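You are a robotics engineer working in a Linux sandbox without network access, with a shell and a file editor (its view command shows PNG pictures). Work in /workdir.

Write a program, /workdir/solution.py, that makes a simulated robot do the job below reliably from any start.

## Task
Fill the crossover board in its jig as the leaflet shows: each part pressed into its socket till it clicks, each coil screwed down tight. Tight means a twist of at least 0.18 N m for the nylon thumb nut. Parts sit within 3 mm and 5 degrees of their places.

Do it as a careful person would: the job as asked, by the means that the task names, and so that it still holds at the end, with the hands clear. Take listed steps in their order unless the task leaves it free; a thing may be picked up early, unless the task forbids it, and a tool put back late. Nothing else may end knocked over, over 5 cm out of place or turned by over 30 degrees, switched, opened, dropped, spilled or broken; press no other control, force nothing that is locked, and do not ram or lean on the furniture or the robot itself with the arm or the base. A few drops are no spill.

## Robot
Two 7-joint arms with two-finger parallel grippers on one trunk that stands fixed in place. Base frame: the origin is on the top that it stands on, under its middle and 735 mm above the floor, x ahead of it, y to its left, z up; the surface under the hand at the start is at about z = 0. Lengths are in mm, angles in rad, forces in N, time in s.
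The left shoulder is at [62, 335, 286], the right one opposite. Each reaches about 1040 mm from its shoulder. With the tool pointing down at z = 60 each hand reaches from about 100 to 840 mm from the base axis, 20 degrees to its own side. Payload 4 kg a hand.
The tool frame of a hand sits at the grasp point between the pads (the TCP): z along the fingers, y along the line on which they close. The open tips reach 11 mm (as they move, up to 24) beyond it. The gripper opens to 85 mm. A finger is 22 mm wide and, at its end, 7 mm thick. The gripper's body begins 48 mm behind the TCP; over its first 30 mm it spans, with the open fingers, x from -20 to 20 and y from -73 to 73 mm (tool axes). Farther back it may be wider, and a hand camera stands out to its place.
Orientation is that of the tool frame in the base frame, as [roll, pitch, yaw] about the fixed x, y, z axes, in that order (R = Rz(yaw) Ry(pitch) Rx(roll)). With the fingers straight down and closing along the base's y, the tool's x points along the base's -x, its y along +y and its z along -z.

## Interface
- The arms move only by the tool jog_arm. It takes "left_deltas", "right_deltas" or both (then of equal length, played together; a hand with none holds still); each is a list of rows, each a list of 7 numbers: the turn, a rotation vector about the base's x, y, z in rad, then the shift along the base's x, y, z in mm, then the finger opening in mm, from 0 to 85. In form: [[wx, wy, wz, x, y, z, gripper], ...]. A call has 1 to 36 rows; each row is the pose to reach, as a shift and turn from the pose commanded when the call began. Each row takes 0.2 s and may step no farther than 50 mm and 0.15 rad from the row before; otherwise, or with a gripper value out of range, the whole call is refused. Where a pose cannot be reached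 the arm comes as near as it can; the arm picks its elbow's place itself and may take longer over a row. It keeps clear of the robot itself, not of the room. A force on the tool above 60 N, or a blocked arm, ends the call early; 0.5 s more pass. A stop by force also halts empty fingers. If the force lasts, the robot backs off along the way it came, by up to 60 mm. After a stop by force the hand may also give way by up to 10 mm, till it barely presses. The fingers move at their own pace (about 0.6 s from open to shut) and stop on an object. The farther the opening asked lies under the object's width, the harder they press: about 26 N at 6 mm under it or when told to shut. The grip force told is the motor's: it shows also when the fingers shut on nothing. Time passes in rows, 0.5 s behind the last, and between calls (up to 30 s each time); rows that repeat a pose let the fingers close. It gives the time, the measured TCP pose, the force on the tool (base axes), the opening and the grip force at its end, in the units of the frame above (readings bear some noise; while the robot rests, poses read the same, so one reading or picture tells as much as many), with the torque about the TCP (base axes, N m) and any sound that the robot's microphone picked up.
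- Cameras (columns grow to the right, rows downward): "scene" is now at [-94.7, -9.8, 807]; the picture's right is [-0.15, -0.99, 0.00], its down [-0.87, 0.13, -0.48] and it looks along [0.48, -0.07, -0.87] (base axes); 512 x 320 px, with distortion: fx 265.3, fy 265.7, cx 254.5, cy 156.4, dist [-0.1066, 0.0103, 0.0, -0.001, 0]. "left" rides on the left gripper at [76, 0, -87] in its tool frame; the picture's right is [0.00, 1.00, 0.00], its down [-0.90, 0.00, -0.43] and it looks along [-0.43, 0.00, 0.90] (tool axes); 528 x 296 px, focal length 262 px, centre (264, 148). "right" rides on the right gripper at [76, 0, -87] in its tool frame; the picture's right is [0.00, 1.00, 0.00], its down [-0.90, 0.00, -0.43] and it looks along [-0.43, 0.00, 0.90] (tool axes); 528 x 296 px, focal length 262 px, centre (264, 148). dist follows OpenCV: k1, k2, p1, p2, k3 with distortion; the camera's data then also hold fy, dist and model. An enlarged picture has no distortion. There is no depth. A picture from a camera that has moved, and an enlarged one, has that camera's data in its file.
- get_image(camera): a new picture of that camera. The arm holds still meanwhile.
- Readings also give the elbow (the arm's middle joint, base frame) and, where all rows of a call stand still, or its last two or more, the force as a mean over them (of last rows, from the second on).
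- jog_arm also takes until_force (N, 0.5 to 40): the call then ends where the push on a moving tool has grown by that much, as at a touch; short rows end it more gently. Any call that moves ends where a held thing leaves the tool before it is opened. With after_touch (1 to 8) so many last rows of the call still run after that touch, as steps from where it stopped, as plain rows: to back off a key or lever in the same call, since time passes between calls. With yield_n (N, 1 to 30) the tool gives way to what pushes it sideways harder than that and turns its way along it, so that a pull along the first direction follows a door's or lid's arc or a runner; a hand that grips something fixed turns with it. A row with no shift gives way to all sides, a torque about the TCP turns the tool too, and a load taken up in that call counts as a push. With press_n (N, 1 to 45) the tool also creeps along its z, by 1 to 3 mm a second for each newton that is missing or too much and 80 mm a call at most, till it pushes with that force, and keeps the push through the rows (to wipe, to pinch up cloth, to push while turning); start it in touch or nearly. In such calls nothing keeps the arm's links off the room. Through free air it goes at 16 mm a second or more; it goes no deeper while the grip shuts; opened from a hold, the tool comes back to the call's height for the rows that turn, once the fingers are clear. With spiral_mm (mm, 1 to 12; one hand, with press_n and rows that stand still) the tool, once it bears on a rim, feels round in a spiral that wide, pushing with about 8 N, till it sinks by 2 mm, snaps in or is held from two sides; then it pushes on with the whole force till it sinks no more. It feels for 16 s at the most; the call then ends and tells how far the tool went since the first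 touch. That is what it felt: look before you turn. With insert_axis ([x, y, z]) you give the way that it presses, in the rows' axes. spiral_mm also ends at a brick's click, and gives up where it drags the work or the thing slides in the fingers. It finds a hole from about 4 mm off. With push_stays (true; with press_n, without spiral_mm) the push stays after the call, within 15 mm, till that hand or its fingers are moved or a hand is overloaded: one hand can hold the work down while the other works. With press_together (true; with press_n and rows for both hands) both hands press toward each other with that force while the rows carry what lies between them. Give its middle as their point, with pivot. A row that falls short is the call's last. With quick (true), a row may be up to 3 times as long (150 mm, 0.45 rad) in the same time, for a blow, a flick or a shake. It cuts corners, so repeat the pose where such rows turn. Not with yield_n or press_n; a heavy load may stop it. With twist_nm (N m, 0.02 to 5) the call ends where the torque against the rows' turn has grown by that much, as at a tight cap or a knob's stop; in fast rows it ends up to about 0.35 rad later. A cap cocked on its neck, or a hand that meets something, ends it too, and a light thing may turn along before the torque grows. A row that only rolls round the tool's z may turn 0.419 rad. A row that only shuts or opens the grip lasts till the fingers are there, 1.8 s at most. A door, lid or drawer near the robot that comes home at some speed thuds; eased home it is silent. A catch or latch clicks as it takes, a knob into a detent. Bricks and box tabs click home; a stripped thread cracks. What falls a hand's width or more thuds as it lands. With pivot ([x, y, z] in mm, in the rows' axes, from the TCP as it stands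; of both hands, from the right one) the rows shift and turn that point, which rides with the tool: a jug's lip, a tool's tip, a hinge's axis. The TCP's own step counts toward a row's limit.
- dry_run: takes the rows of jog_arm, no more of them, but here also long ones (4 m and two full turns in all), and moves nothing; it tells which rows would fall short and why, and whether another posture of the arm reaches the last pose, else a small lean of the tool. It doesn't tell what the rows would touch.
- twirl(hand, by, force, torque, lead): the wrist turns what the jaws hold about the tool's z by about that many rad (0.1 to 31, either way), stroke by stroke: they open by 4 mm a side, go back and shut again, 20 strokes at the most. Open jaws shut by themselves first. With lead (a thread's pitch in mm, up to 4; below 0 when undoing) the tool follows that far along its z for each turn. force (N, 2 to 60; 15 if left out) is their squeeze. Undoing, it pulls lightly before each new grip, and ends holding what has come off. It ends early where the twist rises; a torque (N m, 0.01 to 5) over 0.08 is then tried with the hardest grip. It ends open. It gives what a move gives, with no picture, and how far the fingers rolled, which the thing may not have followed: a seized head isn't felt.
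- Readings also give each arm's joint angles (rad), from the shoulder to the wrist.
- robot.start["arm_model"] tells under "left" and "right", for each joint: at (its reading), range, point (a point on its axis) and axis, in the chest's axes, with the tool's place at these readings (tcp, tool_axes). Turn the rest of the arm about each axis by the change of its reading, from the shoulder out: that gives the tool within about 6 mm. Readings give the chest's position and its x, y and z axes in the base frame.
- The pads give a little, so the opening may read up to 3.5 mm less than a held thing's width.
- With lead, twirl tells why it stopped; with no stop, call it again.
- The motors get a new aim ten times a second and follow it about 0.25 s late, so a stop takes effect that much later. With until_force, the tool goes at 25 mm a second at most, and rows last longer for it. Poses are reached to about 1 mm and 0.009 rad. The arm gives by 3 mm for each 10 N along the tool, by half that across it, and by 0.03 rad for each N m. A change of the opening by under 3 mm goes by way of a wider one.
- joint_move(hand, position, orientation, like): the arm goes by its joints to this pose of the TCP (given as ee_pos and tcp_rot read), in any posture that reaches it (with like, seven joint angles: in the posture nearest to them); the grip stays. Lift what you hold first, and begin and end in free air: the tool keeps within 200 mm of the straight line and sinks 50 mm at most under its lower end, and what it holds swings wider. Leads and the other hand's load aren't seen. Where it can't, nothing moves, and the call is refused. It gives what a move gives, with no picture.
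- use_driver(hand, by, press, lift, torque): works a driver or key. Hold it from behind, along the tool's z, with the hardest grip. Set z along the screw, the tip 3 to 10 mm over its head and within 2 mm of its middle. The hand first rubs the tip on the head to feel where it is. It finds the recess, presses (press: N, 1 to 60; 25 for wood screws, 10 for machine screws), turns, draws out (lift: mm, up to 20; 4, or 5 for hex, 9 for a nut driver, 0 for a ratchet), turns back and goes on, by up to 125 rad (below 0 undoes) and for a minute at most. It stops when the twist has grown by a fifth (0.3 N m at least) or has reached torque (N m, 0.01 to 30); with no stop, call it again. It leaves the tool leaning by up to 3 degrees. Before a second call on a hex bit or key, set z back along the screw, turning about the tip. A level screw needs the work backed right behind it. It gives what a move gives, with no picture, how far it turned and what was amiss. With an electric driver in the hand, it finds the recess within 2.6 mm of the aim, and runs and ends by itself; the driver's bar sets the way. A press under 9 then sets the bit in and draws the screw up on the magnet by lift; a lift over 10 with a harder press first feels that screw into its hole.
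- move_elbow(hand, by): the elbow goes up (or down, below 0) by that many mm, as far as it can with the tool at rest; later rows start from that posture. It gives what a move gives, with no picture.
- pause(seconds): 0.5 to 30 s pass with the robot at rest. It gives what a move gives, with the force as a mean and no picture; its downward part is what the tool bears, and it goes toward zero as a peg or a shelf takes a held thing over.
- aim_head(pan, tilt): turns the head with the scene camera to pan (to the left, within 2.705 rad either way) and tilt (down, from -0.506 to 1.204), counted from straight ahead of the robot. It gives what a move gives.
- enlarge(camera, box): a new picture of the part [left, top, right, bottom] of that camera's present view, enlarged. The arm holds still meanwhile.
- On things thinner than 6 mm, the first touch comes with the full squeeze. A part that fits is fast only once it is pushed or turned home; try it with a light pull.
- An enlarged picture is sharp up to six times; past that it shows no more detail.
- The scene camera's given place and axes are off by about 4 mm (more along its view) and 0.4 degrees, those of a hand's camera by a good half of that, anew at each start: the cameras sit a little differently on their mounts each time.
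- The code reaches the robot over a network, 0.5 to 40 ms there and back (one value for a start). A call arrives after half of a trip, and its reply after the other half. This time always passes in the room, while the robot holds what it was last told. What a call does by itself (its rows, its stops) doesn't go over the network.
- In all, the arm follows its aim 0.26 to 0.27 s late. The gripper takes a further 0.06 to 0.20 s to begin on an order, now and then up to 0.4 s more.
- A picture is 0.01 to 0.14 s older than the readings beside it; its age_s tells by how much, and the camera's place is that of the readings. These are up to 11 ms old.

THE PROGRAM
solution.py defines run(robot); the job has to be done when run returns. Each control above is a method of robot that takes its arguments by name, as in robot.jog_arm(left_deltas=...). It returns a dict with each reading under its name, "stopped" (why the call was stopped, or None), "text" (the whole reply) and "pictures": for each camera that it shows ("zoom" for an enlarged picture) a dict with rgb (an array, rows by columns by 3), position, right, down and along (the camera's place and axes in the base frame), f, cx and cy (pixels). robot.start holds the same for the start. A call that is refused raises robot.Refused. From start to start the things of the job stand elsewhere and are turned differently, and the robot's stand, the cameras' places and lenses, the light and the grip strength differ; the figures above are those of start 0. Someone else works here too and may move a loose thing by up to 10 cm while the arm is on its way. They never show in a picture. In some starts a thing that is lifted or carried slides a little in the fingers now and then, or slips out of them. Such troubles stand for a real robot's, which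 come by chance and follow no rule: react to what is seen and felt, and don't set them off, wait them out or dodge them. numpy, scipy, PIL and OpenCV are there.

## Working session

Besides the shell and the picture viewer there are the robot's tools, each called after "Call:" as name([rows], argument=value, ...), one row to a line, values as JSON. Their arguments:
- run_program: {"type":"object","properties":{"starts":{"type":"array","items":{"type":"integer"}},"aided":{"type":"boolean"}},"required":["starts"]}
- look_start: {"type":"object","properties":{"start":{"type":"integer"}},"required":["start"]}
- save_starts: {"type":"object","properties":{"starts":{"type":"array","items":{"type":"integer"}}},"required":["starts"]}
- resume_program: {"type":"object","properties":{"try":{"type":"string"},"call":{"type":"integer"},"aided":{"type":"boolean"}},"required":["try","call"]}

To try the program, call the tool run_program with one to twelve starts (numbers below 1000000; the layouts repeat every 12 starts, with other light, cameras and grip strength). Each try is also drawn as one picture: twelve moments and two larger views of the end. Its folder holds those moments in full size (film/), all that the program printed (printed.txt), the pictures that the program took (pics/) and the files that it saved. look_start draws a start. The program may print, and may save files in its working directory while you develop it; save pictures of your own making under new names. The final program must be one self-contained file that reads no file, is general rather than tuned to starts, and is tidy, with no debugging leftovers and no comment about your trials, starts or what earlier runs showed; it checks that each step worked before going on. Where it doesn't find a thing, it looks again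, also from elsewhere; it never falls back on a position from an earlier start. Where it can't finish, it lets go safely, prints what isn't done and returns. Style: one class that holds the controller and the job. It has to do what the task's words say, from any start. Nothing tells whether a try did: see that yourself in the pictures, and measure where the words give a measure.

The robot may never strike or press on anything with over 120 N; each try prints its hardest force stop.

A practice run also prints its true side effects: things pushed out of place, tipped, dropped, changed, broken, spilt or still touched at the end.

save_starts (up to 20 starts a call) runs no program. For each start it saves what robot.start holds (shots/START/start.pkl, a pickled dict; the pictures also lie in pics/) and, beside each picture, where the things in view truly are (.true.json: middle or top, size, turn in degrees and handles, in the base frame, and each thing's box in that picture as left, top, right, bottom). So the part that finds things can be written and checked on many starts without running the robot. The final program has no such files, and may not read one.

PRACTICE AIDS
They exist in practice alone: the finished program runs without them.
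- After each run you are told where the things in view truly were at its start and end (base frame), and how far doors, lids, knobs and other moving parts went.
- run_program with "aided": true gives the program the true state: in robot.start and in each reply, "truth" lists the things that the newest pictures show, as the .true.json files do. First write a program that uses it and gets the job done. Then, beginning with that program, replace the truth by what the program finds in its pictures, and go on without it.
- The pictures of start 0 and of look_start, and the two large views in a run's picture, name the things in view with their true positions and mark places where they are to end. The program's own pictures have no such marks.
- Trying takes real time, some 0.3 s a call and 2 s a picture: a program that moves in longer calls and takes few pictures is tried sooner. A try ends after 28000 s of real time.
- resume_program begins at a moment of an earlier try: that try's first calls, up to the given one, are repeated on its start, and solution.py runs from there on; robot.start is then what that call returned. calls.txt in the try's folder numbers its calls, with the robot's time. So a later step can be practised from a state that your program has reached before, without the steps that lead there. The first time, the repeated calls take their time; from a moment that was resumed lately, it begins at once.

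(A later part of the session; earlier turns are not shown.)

```bash
cd /workdir; cat src/50_robot.py src/52_find.py
```

```text
# ---------------------------------------------------------------- the controller and the job

class Job:
    """Drives the robot through the job. A step that fails raises RuntimeError and is tried anew."""

    def __init__(self, robot):
        self.robot, self.now = robot, robot.start
        self.arms = {hand: arm_of(robot.start["arm_model"][hand], robot.start["chest position"]) for hand in HANDS}
        self.grip = dict.fromkeys(HANDS, 85)
        self.load = dict.fromkeys(HANDS)
        self.mounts = {"left": HAND_CAMERA, "right": HAND_CAMERA, "scene": np.eye(4)}
        self.board = self.leaflet = self.head = None
        self.trunk = trunk_solids(self.arms.values())
        self.fixtures, self.things, self.mounted = [], [], []

    # ------------------------------------------------------------ readings

    def call(self, control, **arguments):
        try:
            reply = getattr(self.robot, control)(**arguments)
        except self.robot.Refused as refusal:
            raise RuntimeError(f"{control} was refused: {refusal}") from None
        if "left_ee_pos" in reply:
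            self.now = reply
        return reply

    def tool(self, hand):
        return pose(self.now[hand + "_ee_pos"], Rotation.from_euler("xyz", self.now[hand + "_tcp_rot"]).as_matrix())

    def joints(self, hand):
        return np.array(self.now[hand + "_joint angles"])

    def opening(self, hand):
        return min(85, max(0, round(self.now[hand + "_opening"])))

    def load_pose(self, hand):
        return self.tool(hand) @ self.load[hand].T

    # ------------------------------------------------------------ what is in the way

    def arm_solids(self, hand):
        solids = limb_solids(forward(self.arms[hand], self.joints(hand))[0]) + moved(self.tool(hand), hand_solids(self.opening(hand)))
        return solids + (part_solids(self.load[hand].name, self.load_pose(hand)) if self.load[hand] else [])

    def standing_solids(self):
        """The trunk, the board as filled so far, what stands round it, and walls at the ends of the bench."""
        solids = self.trunk + [s for thing in self.fixtures + self.mounted for s in part_solids(thing.name, thing.T)]
        if self.board is not None:
            solids += board_solids(self.board)
            solids += [block((-600, 600), side * (BENCH_HALF_WIDTH + np.array([30, 600])), (-20, 200), self.board) for side in (1, -1)]
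        return solids + (leaflet_solids(self.leaflet) if self.leaflet is not None else [])

    def obstacles(self, without=None):
        solids = self.standing_solids()
        for thing in self.things:
            if thing is not without:
                radius = 32 if thing.colour == "black" else 21
                solids += part_solids(thing.name, thing.T) if thing.name else [solid(pose(thing.place), (radius, radius, 12), True)]
        return solids

    def room(self, hand, poses, solids, opening=None, load=None):
        """The least room for the hand at these poses: of its fingers and load, and of all behind them less a margin."""
        fingers, body = hand_skin(self.grip[hand] if opening is None else opening)
        if load:
            fingers = np.vstack([fingers] + [skin(s, 9) for s in part_solids(load.name, load.T)])
        return min(clearance(solids, placed(poses, fingers), floor=-3).min(), clearance(solids, placed(poses, body), 26).min() - 6)

    def limb_room(self, hand, q, solids):
        places = forward(self.arms[hand], q)[0]
        others = [s for s in solids if np.linalg.norm(s.T[:2, 3] - self.arms[hand].base[:2]) > 1]
        return clearance(others, limb_points(places), 100).min() - LIMB_RADIUS

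    # ------------------------------------------------------------ moving

    def rows(self, hand, path):
        T = self.tool(hand)
        turns = spin_of(path[:, :3, :3] @ T[:3, :3].T)
        for before, vector in zip(turns, turns[1:]):
            if np.linalg.norm(vector - before) > np.pi:
                vector -= 2 * np.pi * unit(vector)
        return np.c_[turns, path[:, :3, 3] - T[:3, 3], [self.grip[hand]] * len(path)].tolist()

    def jog(self, hand, path, **options):
        """Run through up to 36 poses. Unless the options ask for a stop, one is a failure."""
        reply = self.call("jog_arm", **{hand + "_deltas": self.rows(hand, np.asarray(path))}, **options)
        if reply["stopped"] and not options:
            raise RuntimeError(f"the {hand} hand was stopped: {reply['stopped']}")
        return reply

    def slide(self, hand, T, step=40.0, **options):
        return self.jog(hand, straight(self.tool(hand), T, step)[:36], **options)

    def settle(self, hand, T, within=0.45):
        """Go straight to a pose nearby and correct what is amiss."""
        for _ in range(4):
            self.jog(hand, [*straight(self.tool(hand), T, 20), T])
            distance, angle = gap(self.tool(hand), T)
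            if distance < within and angle < within / 50:
                return
        if distance > 2 + within:
            raise RuntimeError(f"the {hand} hand doesn't reach its pose")

    def set_grip(self, hand, opening):
        self.grip[hand] = int(np.clip(round(opening), 0, 85))
        return self.jog(hand, [self.tool(hand)])

    def falls_short(self, hand, path):
        return f"{hand} hand would fall short" in self.call("dry_run", **{hand + "_deltas": self.rows(hand, path)})

    def raise_elbow(self, hand):
        arm = self.arms[hand]
        q, strain = posture(arm, self.tool(hand))
        sag = forward(arm, q)[0][3, 2] - forward(arm, self.joints(hand))[0][3, 2]
        if np.isfinite(strain) and sag > 14:
            self.call("move_elbow", hand=hand, by=float(sag))

    def route(self, hand, stations):
        """Joint angles and tool poses, a row apart, on the way by the joints through these poses."""
        arm, start = self.arms[hand], self.tool(hand)
        goals, strain = posture(arm, np.array(stations))
        if not np.isfinite(strain).all():
            return None
        here, strain = posture(arm, start)
        here = here if np.isfinite(strain) and abs(here[6] - self.joints(hand)[6]) < 2 else self.joints(hand)
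        q = np.vstack([np.linspace(a, b, 600) for a, b in zip([here, *goals], goals)])
        T = forward(arm, q)[1]
        effort = np.maximum(np.linalg.norm(np.diff(T[:, :3, 3], axis=0), axis=1) / 40,
                            np.linalg.norm(spin_of(T[1:, :3, :3] @ np.swapaxes(T[:-1, :3, :3], 1, 2)), axis=1) / 0.12).cumsum()
        picks = np.searchsorted(effort, np.linspace(0, effort[-1], int(effort[-1]) + 2)[1:-1])
        return np.vstack([q[picks], goals[-1:]]), np.concatenate([T[picks], stations[-1][None]])

    def travel(self, hand, goal, without=None):
        """Go to a pose through free air, over what is in the way."""
        start, solids = self.tool(hand), self.obstacles(without) + self.arm_solids(other(hand))
        at_ends = min(self.room(hand, T, solids, load=self.load[hand]) for T in (start, goal))
        ways, hub = [], self.outward(hand, -15, 380, 230)
        for height, by_hub in ((0, 0), (90, 0), (130, 0), (180, 0), (130, 1), (250, 0), (200, 1), (330, 0)):
            up, over = ([shifted(T, (height - T[2, 3]) * Z)] if height > T[2, 3] + 5 else [] for T in (start, goal))
            route = self.route(hand, up + [hub] * by_hub + over + [goal])
            if route:
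                ways.append((min(self.room(hand, route[1], solids, load=self.load[hand]), self.limb_room(hand, route[0], solids)), route))
                if ways[-1][0] >= min(14, at_ends - 0.5):
                    break
        room, route = max(ways, key=lambda way: way[0], default=(-np.inf, None))
        if room < min(4, at_ends - 2):
            raise RuntimeError(f"the {hand} hand finds no free way")
        self.follow(hand, *route)

    def follow(self, hand, q, path):
        while len(path):
            count = min(len(path), 36)
            while count and self.falls_short(hand, path[:count]):
                count //= 2
            if count:
                self.jog(hand, path[:count])
            else:
                count = min(len(path), 6)
                T = path[count - 1]
                self.call("joint_move", hand=hand, position=T[:3, 3].tolist(), like=q[count - 1].tolist(),
                          orientation=Rotation.from_matrix(T[:3, :3]).as_euler("xyz").tolist())
            self.raise_elbow(hand)
            q, path = q[count:], path[count:]

    def outward(self, hand, bearing, reach, height):
        """The pose with the tool down at a bearing from the shoulder, counted toward the hand's own side."""
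        R = turn(2, bearing * DEG * (1 if hand == "left" else -1))
        return pose(self.arms[hand].base * [1, 1, 0] + R @ [reach, 0, height], R @ axes(-Z, X))

    def rest_pose(self, hand):
        return self.outward(hand, 66, 400, 300)

    def resting_solids(self, hand):
        q, _ = posture(self.arms[hand], self.rest_pose(hand))
        return limb_solids(forward(self.arms[hand], q)[0]) + moved(self.rest_pose(hand), hand_solids(85))

    def park(self, hand):
        if gap(self.tool(hand), self.rest_pose(hand))[0] > 20:
            self.travel(hand, self.rest_pose(hand))

    # ------------------------------------------------------------ pictures

    def picture(self, camera, box):
        shot = self.call("enlarge", camera=camera, box=[int(round(edge)) for edge in box])["pictures"]["zoom"]
        if camera == "scene":
            given = self.head = pose(shot["position"], axes(shot["along"], shot["right"]))
            blinds = self.trunk + self.arm_solids("left") + self.arm_solids("right")
        else:
            given = self.tool(camera)
            blinds = moved(given, finger_solids(self.opening(camera))) + self.arm_solids(other(camera)) + self.trunk
        return new_view(shot["rgb"], shot["f"], (shot["cx"], shot["cy"]), given @ self.mounts[camera], blinds)

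    def close_up(self, camera, point, span):
        """An enlarged picture that shows about this many mm from left to right round a point."""
        shot = self.robot.start["pictures"][camera]
        T = self.tool(camera) @ self.mounts[camera] if camera in HANDS else self.head
        whole, size = new_view(None, shot["f"], (shot["cx"], shot["cy"]), T), np.array(shot["rgb"].shape[1::-1])
        half = size / 2 * np.clip(span * pixels_per_mm(whole, point) / size[0], 1 / 6, 1)
        middle = np.clip(project(whole, point), half, size - half)
        return self.picture(camera, [*(middle - half), *(middle + half)])

    def viewpoint(self, hand, point, distance, slant, views=(), without=None, twist=0):
        """An easy, free pose from which the hand's camera sees a point at about this slant, and not as these views do."""
        mount, solids = self.mounts[hand], self.obstacles(without) + self.resting_solids(other(hand))
        R = np.repeat(LOOKING_DOWN, len(SIGHT_LINES), axis=0)
        sight = (R @ mount[:3, :3] @ np.tile(SIGHT_LINES, (len(LOOKING_DOWN), 1))[..., None])[..., 0]
        eyes = point - distance * sight
        poses = pose(eyes - R @ mount[:3, 3], R)
        q, cost = posture(self.arms[hand], poses)
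        cost += 3 * np.abs(np.arccos(-sight[:, 2]) - slant * DEG) + 0.5 * np.abs(q - self.joints(hand)).max(1) + 2 * (1 + R[:, 2, 2])
        for view in views:
            cost += 5 * np.maximum(40 * DEG - np.arccos(np.clip(sight @ unit(point - view.T[:3, 3]), -1, 1)), 0)
            cost += 4 * np.maximum(twist * DEG - np.arccos(np.clip(R[:, :, 1] @ view.T[:3, 0], -1, 1)), 0)
        halo = np.broadcast_to(point + 12 * np.array([X, -X, Y, -Y, 0 * X]) + 6 * Z, (len(eyes), 5, 3))
        screens = [s for s in solids if 0 < distance_to([s], point) < distance]
        cost += hidden(screens, halo, eyes[:, None]) @ [0.7, 0.7, 0.7, 0.7, 4] + np.linalg.norm(point - self.arms[hand].shoulder) / 250
        for k in np.argsort(cost)[:min(400, np.isfinite(cost).sum())]:
            if self.room(hand, poses[k], solids) > 16 and self.limb_room(hand, q[k], solids) > 20:
                return Record(hand=hand, T=poses[k], cost=cost[k])
        return Record(hand=hand, T=None, cost=np.inf)

    def look(self, hand, point, distance, slant, span, views=(), without=None, twist=0):
        viewpoint = self.viewpoint(hand, point, distance, slant, views, without, twist)
        if viewpoint.T is None:
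            raise RuntimeError(f"the {hand} camera has no view of {np.round(point)}")
        self.travel(hand, viewpoint.T)
        return self.close_up(hand, point, span)

    # ------------------------------------------------------------ finding things

    def scene_plan(self):
        """The bench as the head sees it, with the arms swung aside."""
        for hand in HANDS:
            self.park(hand)
        middle = -170 if self.board is None else self.board[1, 3]
        self.call("aim_head", pan=float(middle / 1700), tilt=1.1)
        tiles = [self.picture("scene", (x, y, x + 184, y + 115)) for y in (102, 35, 170) for x in (164, 0, 328)]
        return plan_view(tiles, (-120, 780), (middle - 650, middle + 650), 10)

    def note_standing(self, plan):
        """Note the leaflet, the racks and the cartons."""
        covered = silhouette(plan, plan.blinds + board_solids(self.board))
        if self.leaflet is None:
            self.leaflet = find_leaflet(plan, covered)
        if self.leaflet is not None:
            plan.blinds += leaflet_solids(self.leaflet)
        for found in find_wooden(plan, covered | silhouette(plan, plan.blinds)):
            same = [old for old in self.fixtures if gap(old.T, found.T)[0] < 100]
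            if self.on_bench(found.T[:3, 3])[0] and all(found.score > old.score for old in same):
                self.fixtures = [old for old in self.fixtures if not any(old is s for s in same)] + [found]

    def on_bench(self, places):
        local = np.abs(placed(inverse(self.board), np.reshape(places, (-1, 3))))
        return (local[:, 1] < BENCH_HALF_WIDTH - 15) & (local[:, 0] < 375)

    def in_the_open(self, places, margin=0.0):
        """Whether places lie on the bench and not under the leaflet, in a carton or in the robot."""
        solids = self.trunk + [s for thing in self.fixtures if thing.name == "carton" for s in part_solids(thing.name, thing.T)]
        if self.leaflet is not None:
            solids.append(block(*np.stack([LEAFLET.min(0), LEAFLET.max(0)], 1), self.leaflet))
        return self.on_bench(places) & (distance_to(solids, np.reshape(places, (-1, 3))) > margin)

    def note_spots(self, plan):
        """Note the spots that may be loose parts. Gives the pixels in which they could be seen."""
        solids = plan.blinds + board_solids(self.board) + (leaflet_solids(self.leaflet) if self.leaflet is not None else [])
        solids += [s for thing in self.fixtures + self.mounted if thing.name != "rack" for s in part_solids(thing.name, thing.T)]
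        covered = cv2.dilate(silhouette(plan, solids).astype(np.uint8), np.ones((5, 5))) > 0
        for spot in spots_in(plan, covered):
            same = [thing for thing in self.things if np.linalg.norm((thing.place - spot.place)[:2]) < (26 if spot.colour == "black" else 17)
                    and set(names_for(thing.colour)) & set(names_for(spot.colour))]
            for thing in same:
                thing.strength = max(thing.strength, spot.strength)
            if not same and self.in_the_open(spot.place)[0]:
                self.things.append(Record(name=None, T=None, failures=0, **vars(spot)))
        return cv2.erode((plan.seen & ~covered).astype(np.uint8), np.ones((15, 15)), borderValue=0)

    def find_the_board(self):
        """Find the board, and learn from its rings how the cameras sit."""
        plan = self.scene_plan()
        self.board = find_board(plan)
        if self.board is None:
            raise RuntimeError("the board isn't in sight")
        self.note_standing(plan)
        middle = placed(self.board, [(-20, 0, 0)])[0]
        views = {"scene": [self.close_up("scene", middle, 380)]}
        for hand in HANDS:
            self.park(other(hand))
            views[hand] = []
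            for _ in range(3):
                views[hand].append(self.look(hand, middle, 240, 27, 290, views[hand], twist=75))
        sightings = [(camera, view, find_rings(view, self.board)) for camera in views for view in views[camera]]
        if any(sum(np.isfinite(rings[:, 0]).sum() > 7 for camera, _, rings in sightings if camera == hand) < 2 for hand in HANDS):
            raise RuntimeError("the sockets aren't in sight")
        self.board, corrections = calibrate(sightings, self.board)
        self.mounts = {camera: mount @ corrections[camera] for camera, mount in self.mounts.items()}
        self.leaflet, self.fixtures = None, []

    def survey(self, everywhere=False):
        """Look over the bench with the head, and with the hands where the head doesn't see, or everywhere."""
        places = placed(self.board, [(x, y, 10 - SOCKET_LEVEL) for x in range(-330, 210, 15) for y in range(-540, 541, 15)])
        plan = self.scene_plan()
        self.note_standing(plan)
        seen = self.note_spots(plan)
        unseen = places[self.in_the_open(places, 25) & (distance_to(board_solids(self.board), places) > 25)]
        unseen = unseen if everywhere else unseen[sample(seen, project(plan, unseen)[None])[0] == 0]
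        for _ in range(12 if everywhere else 3):
            near = np.linalg.norm(unseen[:, None] - unseen, axis=-1) < 150
            if not len(unseen) or near.sum(1).max() < 45:
                break
            cluster = near[near.sum(1).argmax()]
            plan, seen = self.scan(unseen[cluster].mean(0))
            covered = sample(seen, project(plan, unseen)[None])[0] > 0
            unseen = unseen[~covered & ~cluster] if covered[cluster].mean() < 0.5 else unseen[~covered]

    def scan(self, point, distance=390):
        """Look for things round a point with a hand's camera."""
        hand = self.looking_hand(point, distance, 0)
        self.park(other(hand))
        self.travel(hand, self.viewpoint(hand, point, distance, 0).T)
        tiles = [self.picture(hand, (x, y, x + 300, y + 168)) for y in (0, 128) for x in (0, 228)]
        plan = plan_view(tiles, *((middle - 0.8 * distance, middle + 0.8 * distance) for middle in point[:2]), 10)
        self.note_standing(plan)
        return plan, self.note_spots(plan)

    def looking_hand(self, point, distance, slant, without=None):
        costs = {hand: self.viewpoint(hand, point, distance, slant, without=without).cost for hand in HANDS if not self.load[hand]}
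        if not np.isfinite(min(costs.values(), default=np.inf)):
            raise RuntimeError(f"no camera has a view of {np.round(point)}")
        return min(costs, key=costs.get)

    def examine(self, thing):
        """Look at a spot from two sides. It becomes a measured part, or is forgotten."""
        hand, views = self.looking_hand(thing.place, 200, 22, thing), []
        self.park(other(hand))
        for _ in range(2):
            views.append(self.look(hand, thing.place, 200, 22, 175 if thing.colour == "black" else 135, views, thing))
            views[-1].blinds += self.standing_solids()
        return views
```

```bash
cd /workdir; cat src/20_fit.py src/28_parts.py
```

```text
# ---------------------------------------------------------------- fitting shapes to pictures

EDGE, TUBE, PIN, MARK = range(4)


def project(view, points):
    local = (points - view.T[:3, 3]) @ view.T[:3, :3]
    return view.centre + view.f * local[..., :2] / np.maximum(local[..., 2:], 1)


def on_level(view, pixels, z):
    """Where the rays through these pixels meet the height z."""
    flat = (np.asarray(pixels, float) - view.centre) / view.f
    ray = np.concatenate([flat, np.ones_like(flat[..., :1])], -1) @ view.T[:3, :3].T
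    return view.T[:3, 3] + ray * (z - view.T[2, 3]) / np.minimum(ray[..., 2:], -1e-3)


def in_picture(view, pixels, border=2):
    return ((pixels >= border) & (pixels < np.array(view.rgb.shape[1::-1]) - 1 - border)).all(-1)


def sample(image, pixels):
    """The image's values at a two-dimensional array of pixels."""
    return cv2.remap(image, pixels.astype(np.float32), None, cv2.INTER_LINEAR, borderMode=cv2.BORDER_REPLICATE)


@lru_cache(maxsize=None)
def edges_of(name):
    """Points along a part's edges: place, direction, the two faces' normals, rounding and sort."""
    kind, rows = KINDS[name], []
    half, bevel = kind.half, 0.3 if kind.bore else 0.8

    def along(length):
        return np.linspace(1.5 - length, length - 1.5, max(4, int(length * 0.7)))

    if kind.is_round:
        for angle, end in product(np.arange(36) * 10 * DEG, (1, -1)):
            out, way = turn(2, angle) @ X, turn(2, angle) @ Y
            rows.append((out * (half[0] - bevel) + end * Z * (half[2] - bevel), way, out, end * Z, bevel, EDGE))
            if kind.bore and round(angle / DEG) % 20 == 0:
                rows.append((out * kind.bore / 2 + end * Z * half[2], way, end * Z, end * Z, 0, MARK))
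        if kind.colour != "coil":
            rows += [(z * Z, side * Z, 0 * Z, 0 * Z, half[0], TUBE) for z in along(half[2]) for side in (1, -1)]
    else:
        for i, a, b in product(range(3), (1, -1), (1, -1)):
            way, n1, n2 = np.roll(np.eye(3), -i, 0) * [[1], [a], [b]]
            rows += [((n1 + n2) * (half - bevel) + way * t, way, n1, n2, bevel, EDGE) for t in along(half[i])]
    if kind.pitch:
        rows += [(side * kind.pitch / 2 * X - (half[2] + d) * Z, Z, 0 * Z, 0 * Z, 0, PIN)
                 for side in (1, -1) for d in np.linspace(1.2, 5.2, 6)]
    if kind.keyed:
        for x, (out, way), side, t in product((5.4, -5.4), ((X, Z), (Z, X)), (3, -3), (1.4, -1.4)):
            rows.append((np.array([x, half[1], -0.5]) + side * out + t * way, way, Y, Y, 0, MARK))
    point, way, n1, n2, radius, sort = map(np.array, zip(*rows))
    return Record(point=point, way=way, n1=n1, n2=n2, radius=radius, sort=sort)


def outline(name, T, view, blinds=()):
    """A part's edges at one or many poses: places, pixels, outward normals in the picture and weights."""
    e, kind = edges_of(name), KINDS[name]
    R = T[..., :3, :3]
    eye = (view.T[:3, 3] - T[..., None, :3, 3]) @ R
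    sight = unit(eye - e.point)
    facing = (sight * e.n1).sum(-1), (sight * e.n2).sum(-1)
    front, back = np.maximum(*facing), np.minimum(*facing)
    out = unit(np.cross(e.way, sight))
    out *= np.where((out * (e.n1 + e.n2)).sum(-1) < 0, -1, 1)[..., None]
    crease = (back > 0) & (e.sort == EDGE)
    local = e.point + e.radius[:, None] * np.where(crease[..., None], unit(e.n1 + e.n2), out)
    weight = np.where(crease, 0.4 * np.clip(back * 8, 0, 1), front > 0)
    weight = np.where(e.sort == MARK, np.clip(front * 4 - 0.8, 0, 1), weight)
    steep = np.abs((sight * e.way).sum(-1)) > 0.95
    weight = np.where((e.sort == TUBE) | (e.sort == PIN), ~steep, weight)
    pins = e.sort == PIN
    weight[..., pins] *= ~hidden(part_solids(name)[:1], local[..., pins, :], eye, 0.6)
    points = placed(T, local) if T.ndim == 2 else local @ np.swapaxes(R, -1, -2) + T[:, None, :3, 3]
    pixels = project(view, points)
    way = project(view, points + e.way @ np.swapaxes(R, -1, -2)) - pixels
    normal = unit(way[..., ::-1] * [1, -1])
    outward = project(view, points + out @ np.swapaxes(R, -1, -2)) - pixels
    normal *= np.where((normal * outward).sum(-1) < 0, -1, 1)[..., None]
    weight *= in_picture(view, pixels) & ~hidden(blinds, points, view.T[:3, 3], 0.7)
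    rim = ((e.sort == EDGE) & ~crease) | (e.sort == TUBE)
    return Record(points=points, pixels=pixels, normal=normal, weight=weight, rim=rim, pins=pins, kind=kind)


def edge_tensor(view):
    """The colour gradient's structure tensor, in units of the picture's faint edges."""
    if view.tensor is None:
        image = cv2.GaussianBlur(np.sqrt(view.rgb.astype(np.float32) + 6), (0, 0), 0.9)
        gx, gy = cv2.Sobel(image, cv2.CV_32F, 1, 0) / 8, cv2.Sobel(image, cv2.CV_32F, 0, 1) / 8
        tensor = np.dstack([(gx * gx).sum(-1), (gx * gy).sum(-1), (gy * gy).sum(-1)])
        grain = np.sqrt(np.median(tensor[..., 0] + tensor[..., 2]))
        view.tensor = tensor / max(0.16, 3 * grain) ** 2
    return view.tensor


def edge_strength(tensor, normal):
    """How strong an edge with this normal is."""
    c, s = normal[..., 0], normal[..., 1]
    across = tensor[..., 0] * c * c + 2 * tensor[..., 1] * c * s + tensor[..., 2] * s * s
    along = tensor[..., 0] + tensor[..., 2] - across
    return np.maximum(np.sqrt(np.maximum(across, 0)) - 0.8 * np.sqrt(np.maximum(along, 0)), 0)


def pixels_per_mm(view, point):
    return view.f / max((point - view.T[:3, 3]) @ view.T[:3, 2], 1)


def rough_fits(name, views, poses, shifts, slack, count):
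    """The best of these poses, each at the best of the shifts, by edges within the slack and by colour."""
    centre, total = poses[:, :3, 3].mean(0), 0
    bins = turn(2, np.arange(12) * 15 * DEG)[:, :2, 0]
    for view in views:
        scale = pixels_per_mm(view, centre)
        size = 2 * int(slack * scale) + 1
        strength = [edge_strength(edge_tensor(view), normal).astype(np.float32) for normal in bins]
        maps = [cv2.blur(cv2.dilate(s / (s + 1), np.ones((size, size))), (size, size)) - 0.4 for s in strength]
        colour = colour_map(view, KINDS[name].colour)
        maps = np.pad(np.array(maps + [0.5 * (colour - 0.5)], np.float32), ((0, 0), (1, 1), (1, 1)))
        _, height, width = maps.shape
        move = np.rint(project(view, centre + shifts) - project(view, centre)).astype(np.int32)
        scores = []
        for some in np.array_split(poses, 1 + len(poses) * len(shifts) // 12000):
            o = outline(name, some, view, view.blinds if len(poses) < 200 else ())
            order = np.argsort(-o.weight, 1, kind="stable")[:, :(o.weight > 0).sum(1).max():1 + (len(poses) > 500)]
            pixels, normal = (np.take_along_axis(a, order[..., None], 1) for a in (o.pixels, o.normal))
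            weight, rim = (np.take_along_axis(a, order, 1) for a in (o.weight, o.rim))
            layer = np.rint(np.arctan2(normal[..., 1], normal[..., 0]) / (15 * DEG)).astype(np.int32) % 12
            score = 0
            for at, layers, weights in ((pixels, layer, weight),
                                        ((pixels - normal * (slack + 1) * scale)[:, ::2], 12, (weight * rim)[:, ::2] * 2)):
                at = np.rint(at).astype(np.int32) + 1
                u = np.clip(at[..., 0, None] + move[:, 0], 0, width - 1)
                v = np.clip(at[..., 1, None] + move[:, 1], 0, height - 1)
                found = maps.ravel()[(np.asarray(layers)[..., None] * height + v) * width + u]
                score = score + (weights[:, None].astype(np.float32) @ found)[:, 0]
            scores.append(score)
        total = total + np.vstack(scores)
    best, fits = total.argmax(1), []
    for k in np.argsort(-total.max(1)):
        T = shifted(poses[k], shifts[best[k]])
        if all(gap(T, other)[0] > 2 * slack or gap(T, other)[1] > 14 * DEG for other in fits):
            fits.append(T)
        if len(fits) == count:
            break
    return fits


def fine_fit(name, views, T, prior, reaches=(2.5, 2, 1.5, 1.2, 0.9, 0.6, 0.5, 0.4)):
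    """Pull a pose onto the edges in the views. The prior is a pose and a 6 x 6 stiffness (shift, turn)."""
    home, stiffness = prior
    for reach in reaches:
        A = stiffness + np.diag([0.1] * 3 + [10] * 3)
        b = stiffness @ np.r_[home[:3, 3] - T[:3, 3], spin_of(home[:3, :3] @ T[:3, :3].T)]
        for view in views:
            o, scale = outline(name, T, view, view.blinds), pixels_per_mm(view, T[:3, 3])
            use = o.weight > 0
            if use.sum() < 4:
                continue
            span = np.where(o.pins[use], max(reach, 1.5), max(reach, 1.5 / scale))[:, None]
            steps = span * np.linspace(-1, 1, 41)
            normal = o.normal[use, None]
            strength = edge_strength(sample(edge_tensor(view), o.pixels[use, None] + normal * steps[..., None] * scale), normal)
            peaks = (strength[:, 1:-1] >= strength[:, :-2]) & (strength[:, 1:-1] > strength[:, 2:])
            merit = peaks * np.sqrt(strength[:, 1:-1]) * (1 - 0.7 * (steps / span)[:, 1:-1] ** 2)
            k, rows = merit.argmax(1) + 1, np.arange(len(steps))
            blurred = np.minimum(strength, 3)
            offset = np.where(o.pins[use], (blurred * steps).sum(1) / (blurred.sum(1) + 1e-6), steps[rows, k])
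            found = np.where(o.pins[use], strength.max(1), strength[rows, k] * (merit.max(1) > 0))
            weight = o.weight[use] * found / (found + 1) / (1 + (offset / (0.5 * span[:, 0])) ** 2) / 0.3 ** 2
            points = o.points[use]
            way = np.stack([((project(view, points + d) - o.pixels[use]) * normal[:, 0]).sum(-1) for d in np.eye(3)], -1)
            J = np.hstack([way, np.cross(points - T[:3, 3], way)]) / scale
            A, b = A + J.T @ (J * weight[:, None]), b + J.T @ (weight * offset)
        step = np.linalg.solve(A, b)
        T = pose(T[:3, 3] + step[:3], spin(step[3:]) @ T[:3, :3])
    return T


def judge(name, views, T):
    """How well a pose explains the views: a score to compare poses, and shares that edges and colour bear out."""
    score, weight, rims, colours, pins = 0, 1, [], [], []
    for view in views:
        o, scale = outline(name, T, view, view.blinds), pixels_per_mm(view, T[:3, 3])
        normal = o.normal[:, None]
        steps = np.where(o.pins, 0.9, 0.3)[:, None, None] * np.linspace(-1, 1, 7)[:, None] * scale
        strength = edge_strength(sample(edge_tensor(view), o.pixels[:, None] + normal * steps), normal).max(1)
        strength = strength / (strength + 1)
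        colour = sample(colour_map(view, o.kind.colour), o.pixels[:, None] + normal * scale * np.array([[-1.2], [1.5]]))
        score += o.weight @ (strength - 0.35 + 0.4 * o.rim * (colour[:, 0] - colour[:, 1] - 0.3))
        weight, seen = weight + o.weight.sum(), o.weight > 0
        rims += list(strength[seen & o.rim])
        colours += list(colour[seen & o.rim, 0])
        pins += list(strength[seen & o.pins])
    share = [np.sum(v) / max(len(v), least) for v, least in ((rims, 10), (colours, 10), (pins, 1))]
    return Record(name=name, T=T, score=score, quality=score / weight, edges=share[0], colour=share[1], pins=share[2], pins_seen=len(pins))


def stiffness_of(R, shift, angle):
    """Stiffness for a prior with these spreads (mm, degrees) along and about the axes R."""
    K = np.zeros((6, 6))
    K[:3, :3] = R / np.square(shift) @ R.T
    K[3:, 3:] = R / np.square(np.multiply(angle, DEG)) @ R.T
    return K


def lying_fit(name, views, T, reaches=(2.5, 2, 1.5, 1.2, 0.9, 0.6, 0.5, 0.4)):
    """A fine fit that keeps the height and the tilt; a round part may roll."""
    R = T[:3, :3]
    stiffness = stiffness_of(np.eye(3), (20, 20, 0.03), (0.05, 0.05, 20))
    if KINDS[name].is_round and abs(R[2, 2]) < 0.5:
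        stiffness[3:, 3:] = stiffness_of(axes(Z, R[:, 2]), (1, 1, 1), (30, 0.05, 20))[3:, 3:]
    return fine_fit(name, views, T, (T, stiffness), reaches)


def grid_of(reach, step, heights=(0,)):
    ticks = np.arange(-reach, reach + step / 2, step)
    return np.array(list(product(ticks, ticks, heights)), float)


def window(view, point, radius, scale):
    """The piece of a view round a point, at about so many pixels to the mm."""
    zoom, middle = min(1.0, scale / pixels_per_mm(view, point)), project(view, point)
    reach, size = radius * pixels_per_mm(view, point), np.array(view.rgb.shape[1::-1])
    (left, top), (right, bottom) = np.clip(middle - reach, 0, size - 24).astype(int), np.clip(middle + reach, 24, size).astype(int)
    centre = (view.centre - (left, top) + 0.5) * zoom - 0.5

    def cut(image):
        return cv2.resize(image[top:bottom, left:right], None, fx=zoom, fy=zoom, interpolation=cv2.INTER_AREA)

    piece = new_view(cut(view.rgb), view.f * zoom, centre, view.T, view.blinds)
    colour_map(view, "white")
    piece.colours = {name: cut(mask) for name, mask in view.colours.items()}
    return piece


# ---------------------------------------------------------------- measuring a loose part

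def names_for(colour):
    """The parts that a spot of this colour may be."""
    alike = {"black": ("coil",), "white": ("white", "grey"), "grey": ("white", "grey")}.get(colour, (colour,))
    return [name for name, kind in KINDS.items() if kind.colour in alike]


def extent(name, way):
    """How far a part's body reaches from its middle along directions in its own frame."""
    kind, way = KINDS[name], np.abs(way)
    return np.hypot(way[..., 0], way[..., 1]) * kind.half[0] + way[..., 2] * kind.half[2] if kind.is_round else way @ kind.half


def resting_turns(name):
    """The ways in which a part can rest on a level surface."""
    kind, side, yaws = KINDS[name], turn(0, 90 * DEG), turn(2, np.arange(0, 360, 6) * DEG)
    if kind.bore:
        return [np.eye(3)[None], yaws[:30] @ side]
    if kind.is_round:
        return [np.vstack([yaws @ side @ turn(2, roll * DEG) for roll in (0, 60, 120)]), yaws[:30:3] @ side @ side]
    lying = np.vstack([yaws @ side, yaws @ side.T]) if kind.keyed else yaws @ side
    return [lying, yaws[:60 if kind.keyed else 30] @ side @ side, yaws @ turn(1, 90 * DEG)]


def leaning_turns(name):
    """Turns that cover the ways in which a part can lean on something."""
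    kind, side = KINDS[name], turn(0, 90 * DEG)
    leans = spin(np.vstack([tilt * DEG * turn(2, np.arange(0, 360, 360 / count) * DEG) @ X for tilt, count in ((14, 6), (30, 12), (46, 16))]))
    if kind.bore:
        return leans
    if kind.is_round:
        return np.array([turn(2, yaw * DEG) @ turn(0, tilt * DEG) for yaw in range(0, 360, 10) for tilt in (0, 25, 45, 60, 75, 105, 120, 135)])
    return (turn(2, np.arange(0, 360, 12) * DEG)[:, None] @ np.vstack([leans @ side, np.eye(3)[None]])).reshape(-1, 3, 3)


def lowest(name, T):
    return T[2, 3] - extent(name, T[2, :3])


def free_fit(name, views, T, reaches=(3.5, 3, 2.5, 2, 1.5, 1.2, 0.9, 0.6, 0.5, 0.4)):
    """A fine fit that may tilt and rise, but not sink into the table."""
    T = fine_fit(name, views, T, (T, stiffness_of(np.eye(3), (5, 5, 5), (20, 20, 20))), reaches)
    if lowest(name, T) < -0.2:
        T = shifted(T, -lowest(name, T) * Z)
        T = fine_fit(name, views, T, (T, stiffness_of(np.eye(3), (5, 5, 0.03), (3, 3, 20))), reaches[-4:])
    return judge(name, views, T)


def best_of(fits):
    return max(fits, key=lambda fit: fit.score)


def rather(fit, rival):
    """A fit, unless its less likely rival explains the views clearly better."""
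    return rival if rival.score > fit.score + 0.12 * abs(fit.score) + 4 else fit


def polished(name, views, fit):
    """The best of the level fits right round this one."""
    close = [window(view, fit.T[:3, 3], KINDS[name].half.max() + 16, 4) for view in views]
    poses = pose(fit.T[:3, 3], turn(2, np.arange(-4, 5) * DEG) @ fit.T[:3, :3])
    fits = [judge(name, views, lying_fit(name, views, T, (0.7, 0.5, 0.4))) for T in rough_fits(name, close, poses, grid_of(2.4, 0.4), 0.3, 3)]
    return best_of([fit] + fits)


def measure(name, views, place, levels=(0,), taken=()):
    """The pose of a part near a place that explains the views best, if it rests on one of these levels."""
    coarse, fits = [window(view, place, KINDS[name].half.max() + 36, 2.2) for view in views], []
    shifts = grid_of(18, 1.5)
    shifts = shifts[(np.linalg.norm(shifts, axis=1) < 20) & ((distance_to(taken, place + shifts) > 3) | ~shifts.any(1))]
    for level, turns in product(levels, resting_turns(name)):
        poses = pose(np.r_[place[:2], level + extent(name, turns[0, 2])], turns)
        fits += [judge(name, views, lying_fit(name, views, T))
                 for T in rough_fits(name, coarse, poses, shifts, 1.0, 4 if len(turns) > 1 and not fits else 1)]
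    fit = best_of(polished(name, views, fit) for fit in sorted(fits, key=lambda fit: -fit.score)[:2])
    if fit.quality < 0.08 and fit.colour < 0.5:
        return fit
    poses = pose(np.r_[fit.T[:2, 3], max(levels) + KINDS[name].half.min()], leaning_turns(name))
    shifts = grid_of(7.5, 2.5, np.arange(min(levels) - max(levels), 12, 3.5))
    starts = [fit.T] + (rough_fits(name, coarse, poses, shifts, 1.6, 8) if fit.quality < 0.72 else [])
    return rather(fit, best_of(free_fit(name, views, T) for T in starts))


def is_sound(fit):
    return fit.quality > 0.33 and fit.score > 30 and fit.colour > 0.25


def identify(views, spot, levels, taken):
    """The parts that the views show at a spot, apart from the solids already taken."""
    names, parts = names_for(spot.colour), []
    for name, kind in KINDS.items():
        if kind.colour in HUES and kind.colour != "wood" and name not in names:
            if sample(colour_map(views[0], kind.colour), project(views[0], spot.place + grid_of(12, 3))[None]).mean() > 0.25:
                names.append(name)
    for fit in sorted((measure(name, views, spot.place, levels, taken) for name in names), key=lambda fit: -fit.score):
        body = part_solids(fit.name, fit.T)[0]
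        if is_sound(fit) and distance_to(taken, np.vstack([skin(body, 6), fit.T[None, :3, 3]])).min() > -3:
            parts.append(fit)
            taken = [*taken, body]
    return parts


def measure_held(name, views, tool, T):
    """A held part's pose: it may have slid and turned between the pads, and a round one about its own axis."""
    kind, R = KINDS[name], tool[:3, :3]
    stiffness = stiffness_of(R, (4, 0.1, 4), (0.4, 10, 0.4))
    if kind.is_round:
        stiffness[3:, 3:] = stiffness_of(axes(T[:3, 2], R[:, 1]), (1, 1, 1), (10, 0.4, 25))[3:, 3:]
    close = [window(view, T[:3, 3], kind.half.max() + 22, 3.5) for view in views]
    poses = pose(T[:3, 3], spin(np.arange(-30, 31, 3)[:, None] * DEG * R[:, 1]) @ T[:3, :3])
    slid = rough_fits(name, close, poses, grid_of(9, 0.75)[:, [0, 2, 1]] @ R.T, 0.5, 4)

    def fitted(start, reaches=(0.9, 0.7, 0.5, 0.4, 0.3)):
        return judge(name, views, fine_fit(name, views, start, (start, stiffness), reaches))

    fit = best_of([fitted(T), fitted(T, (2, 1.5, 1.2, 0.9, 0.6, 0.4, 0.3))] + [fitted(P) for P in slid if gap(P, T)[0] < 2.5 and gap(P, T)[1] < 0.1])
    fit = rather(fit, best_of(map(fitted, slid)))
    if kind.keyed or kind.is_round and kind.pitch:
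        turned = best_of(judge(name, views, fit.T @ pose(R=turn(2, angle * DEG))) for angle in ([180] if kind.keyed else range(10, 180, 10)))
        fit = fitted(turned.T) if turned.score > fit.score + (4 if kind.keyed else 1) else fit
    return fit
```

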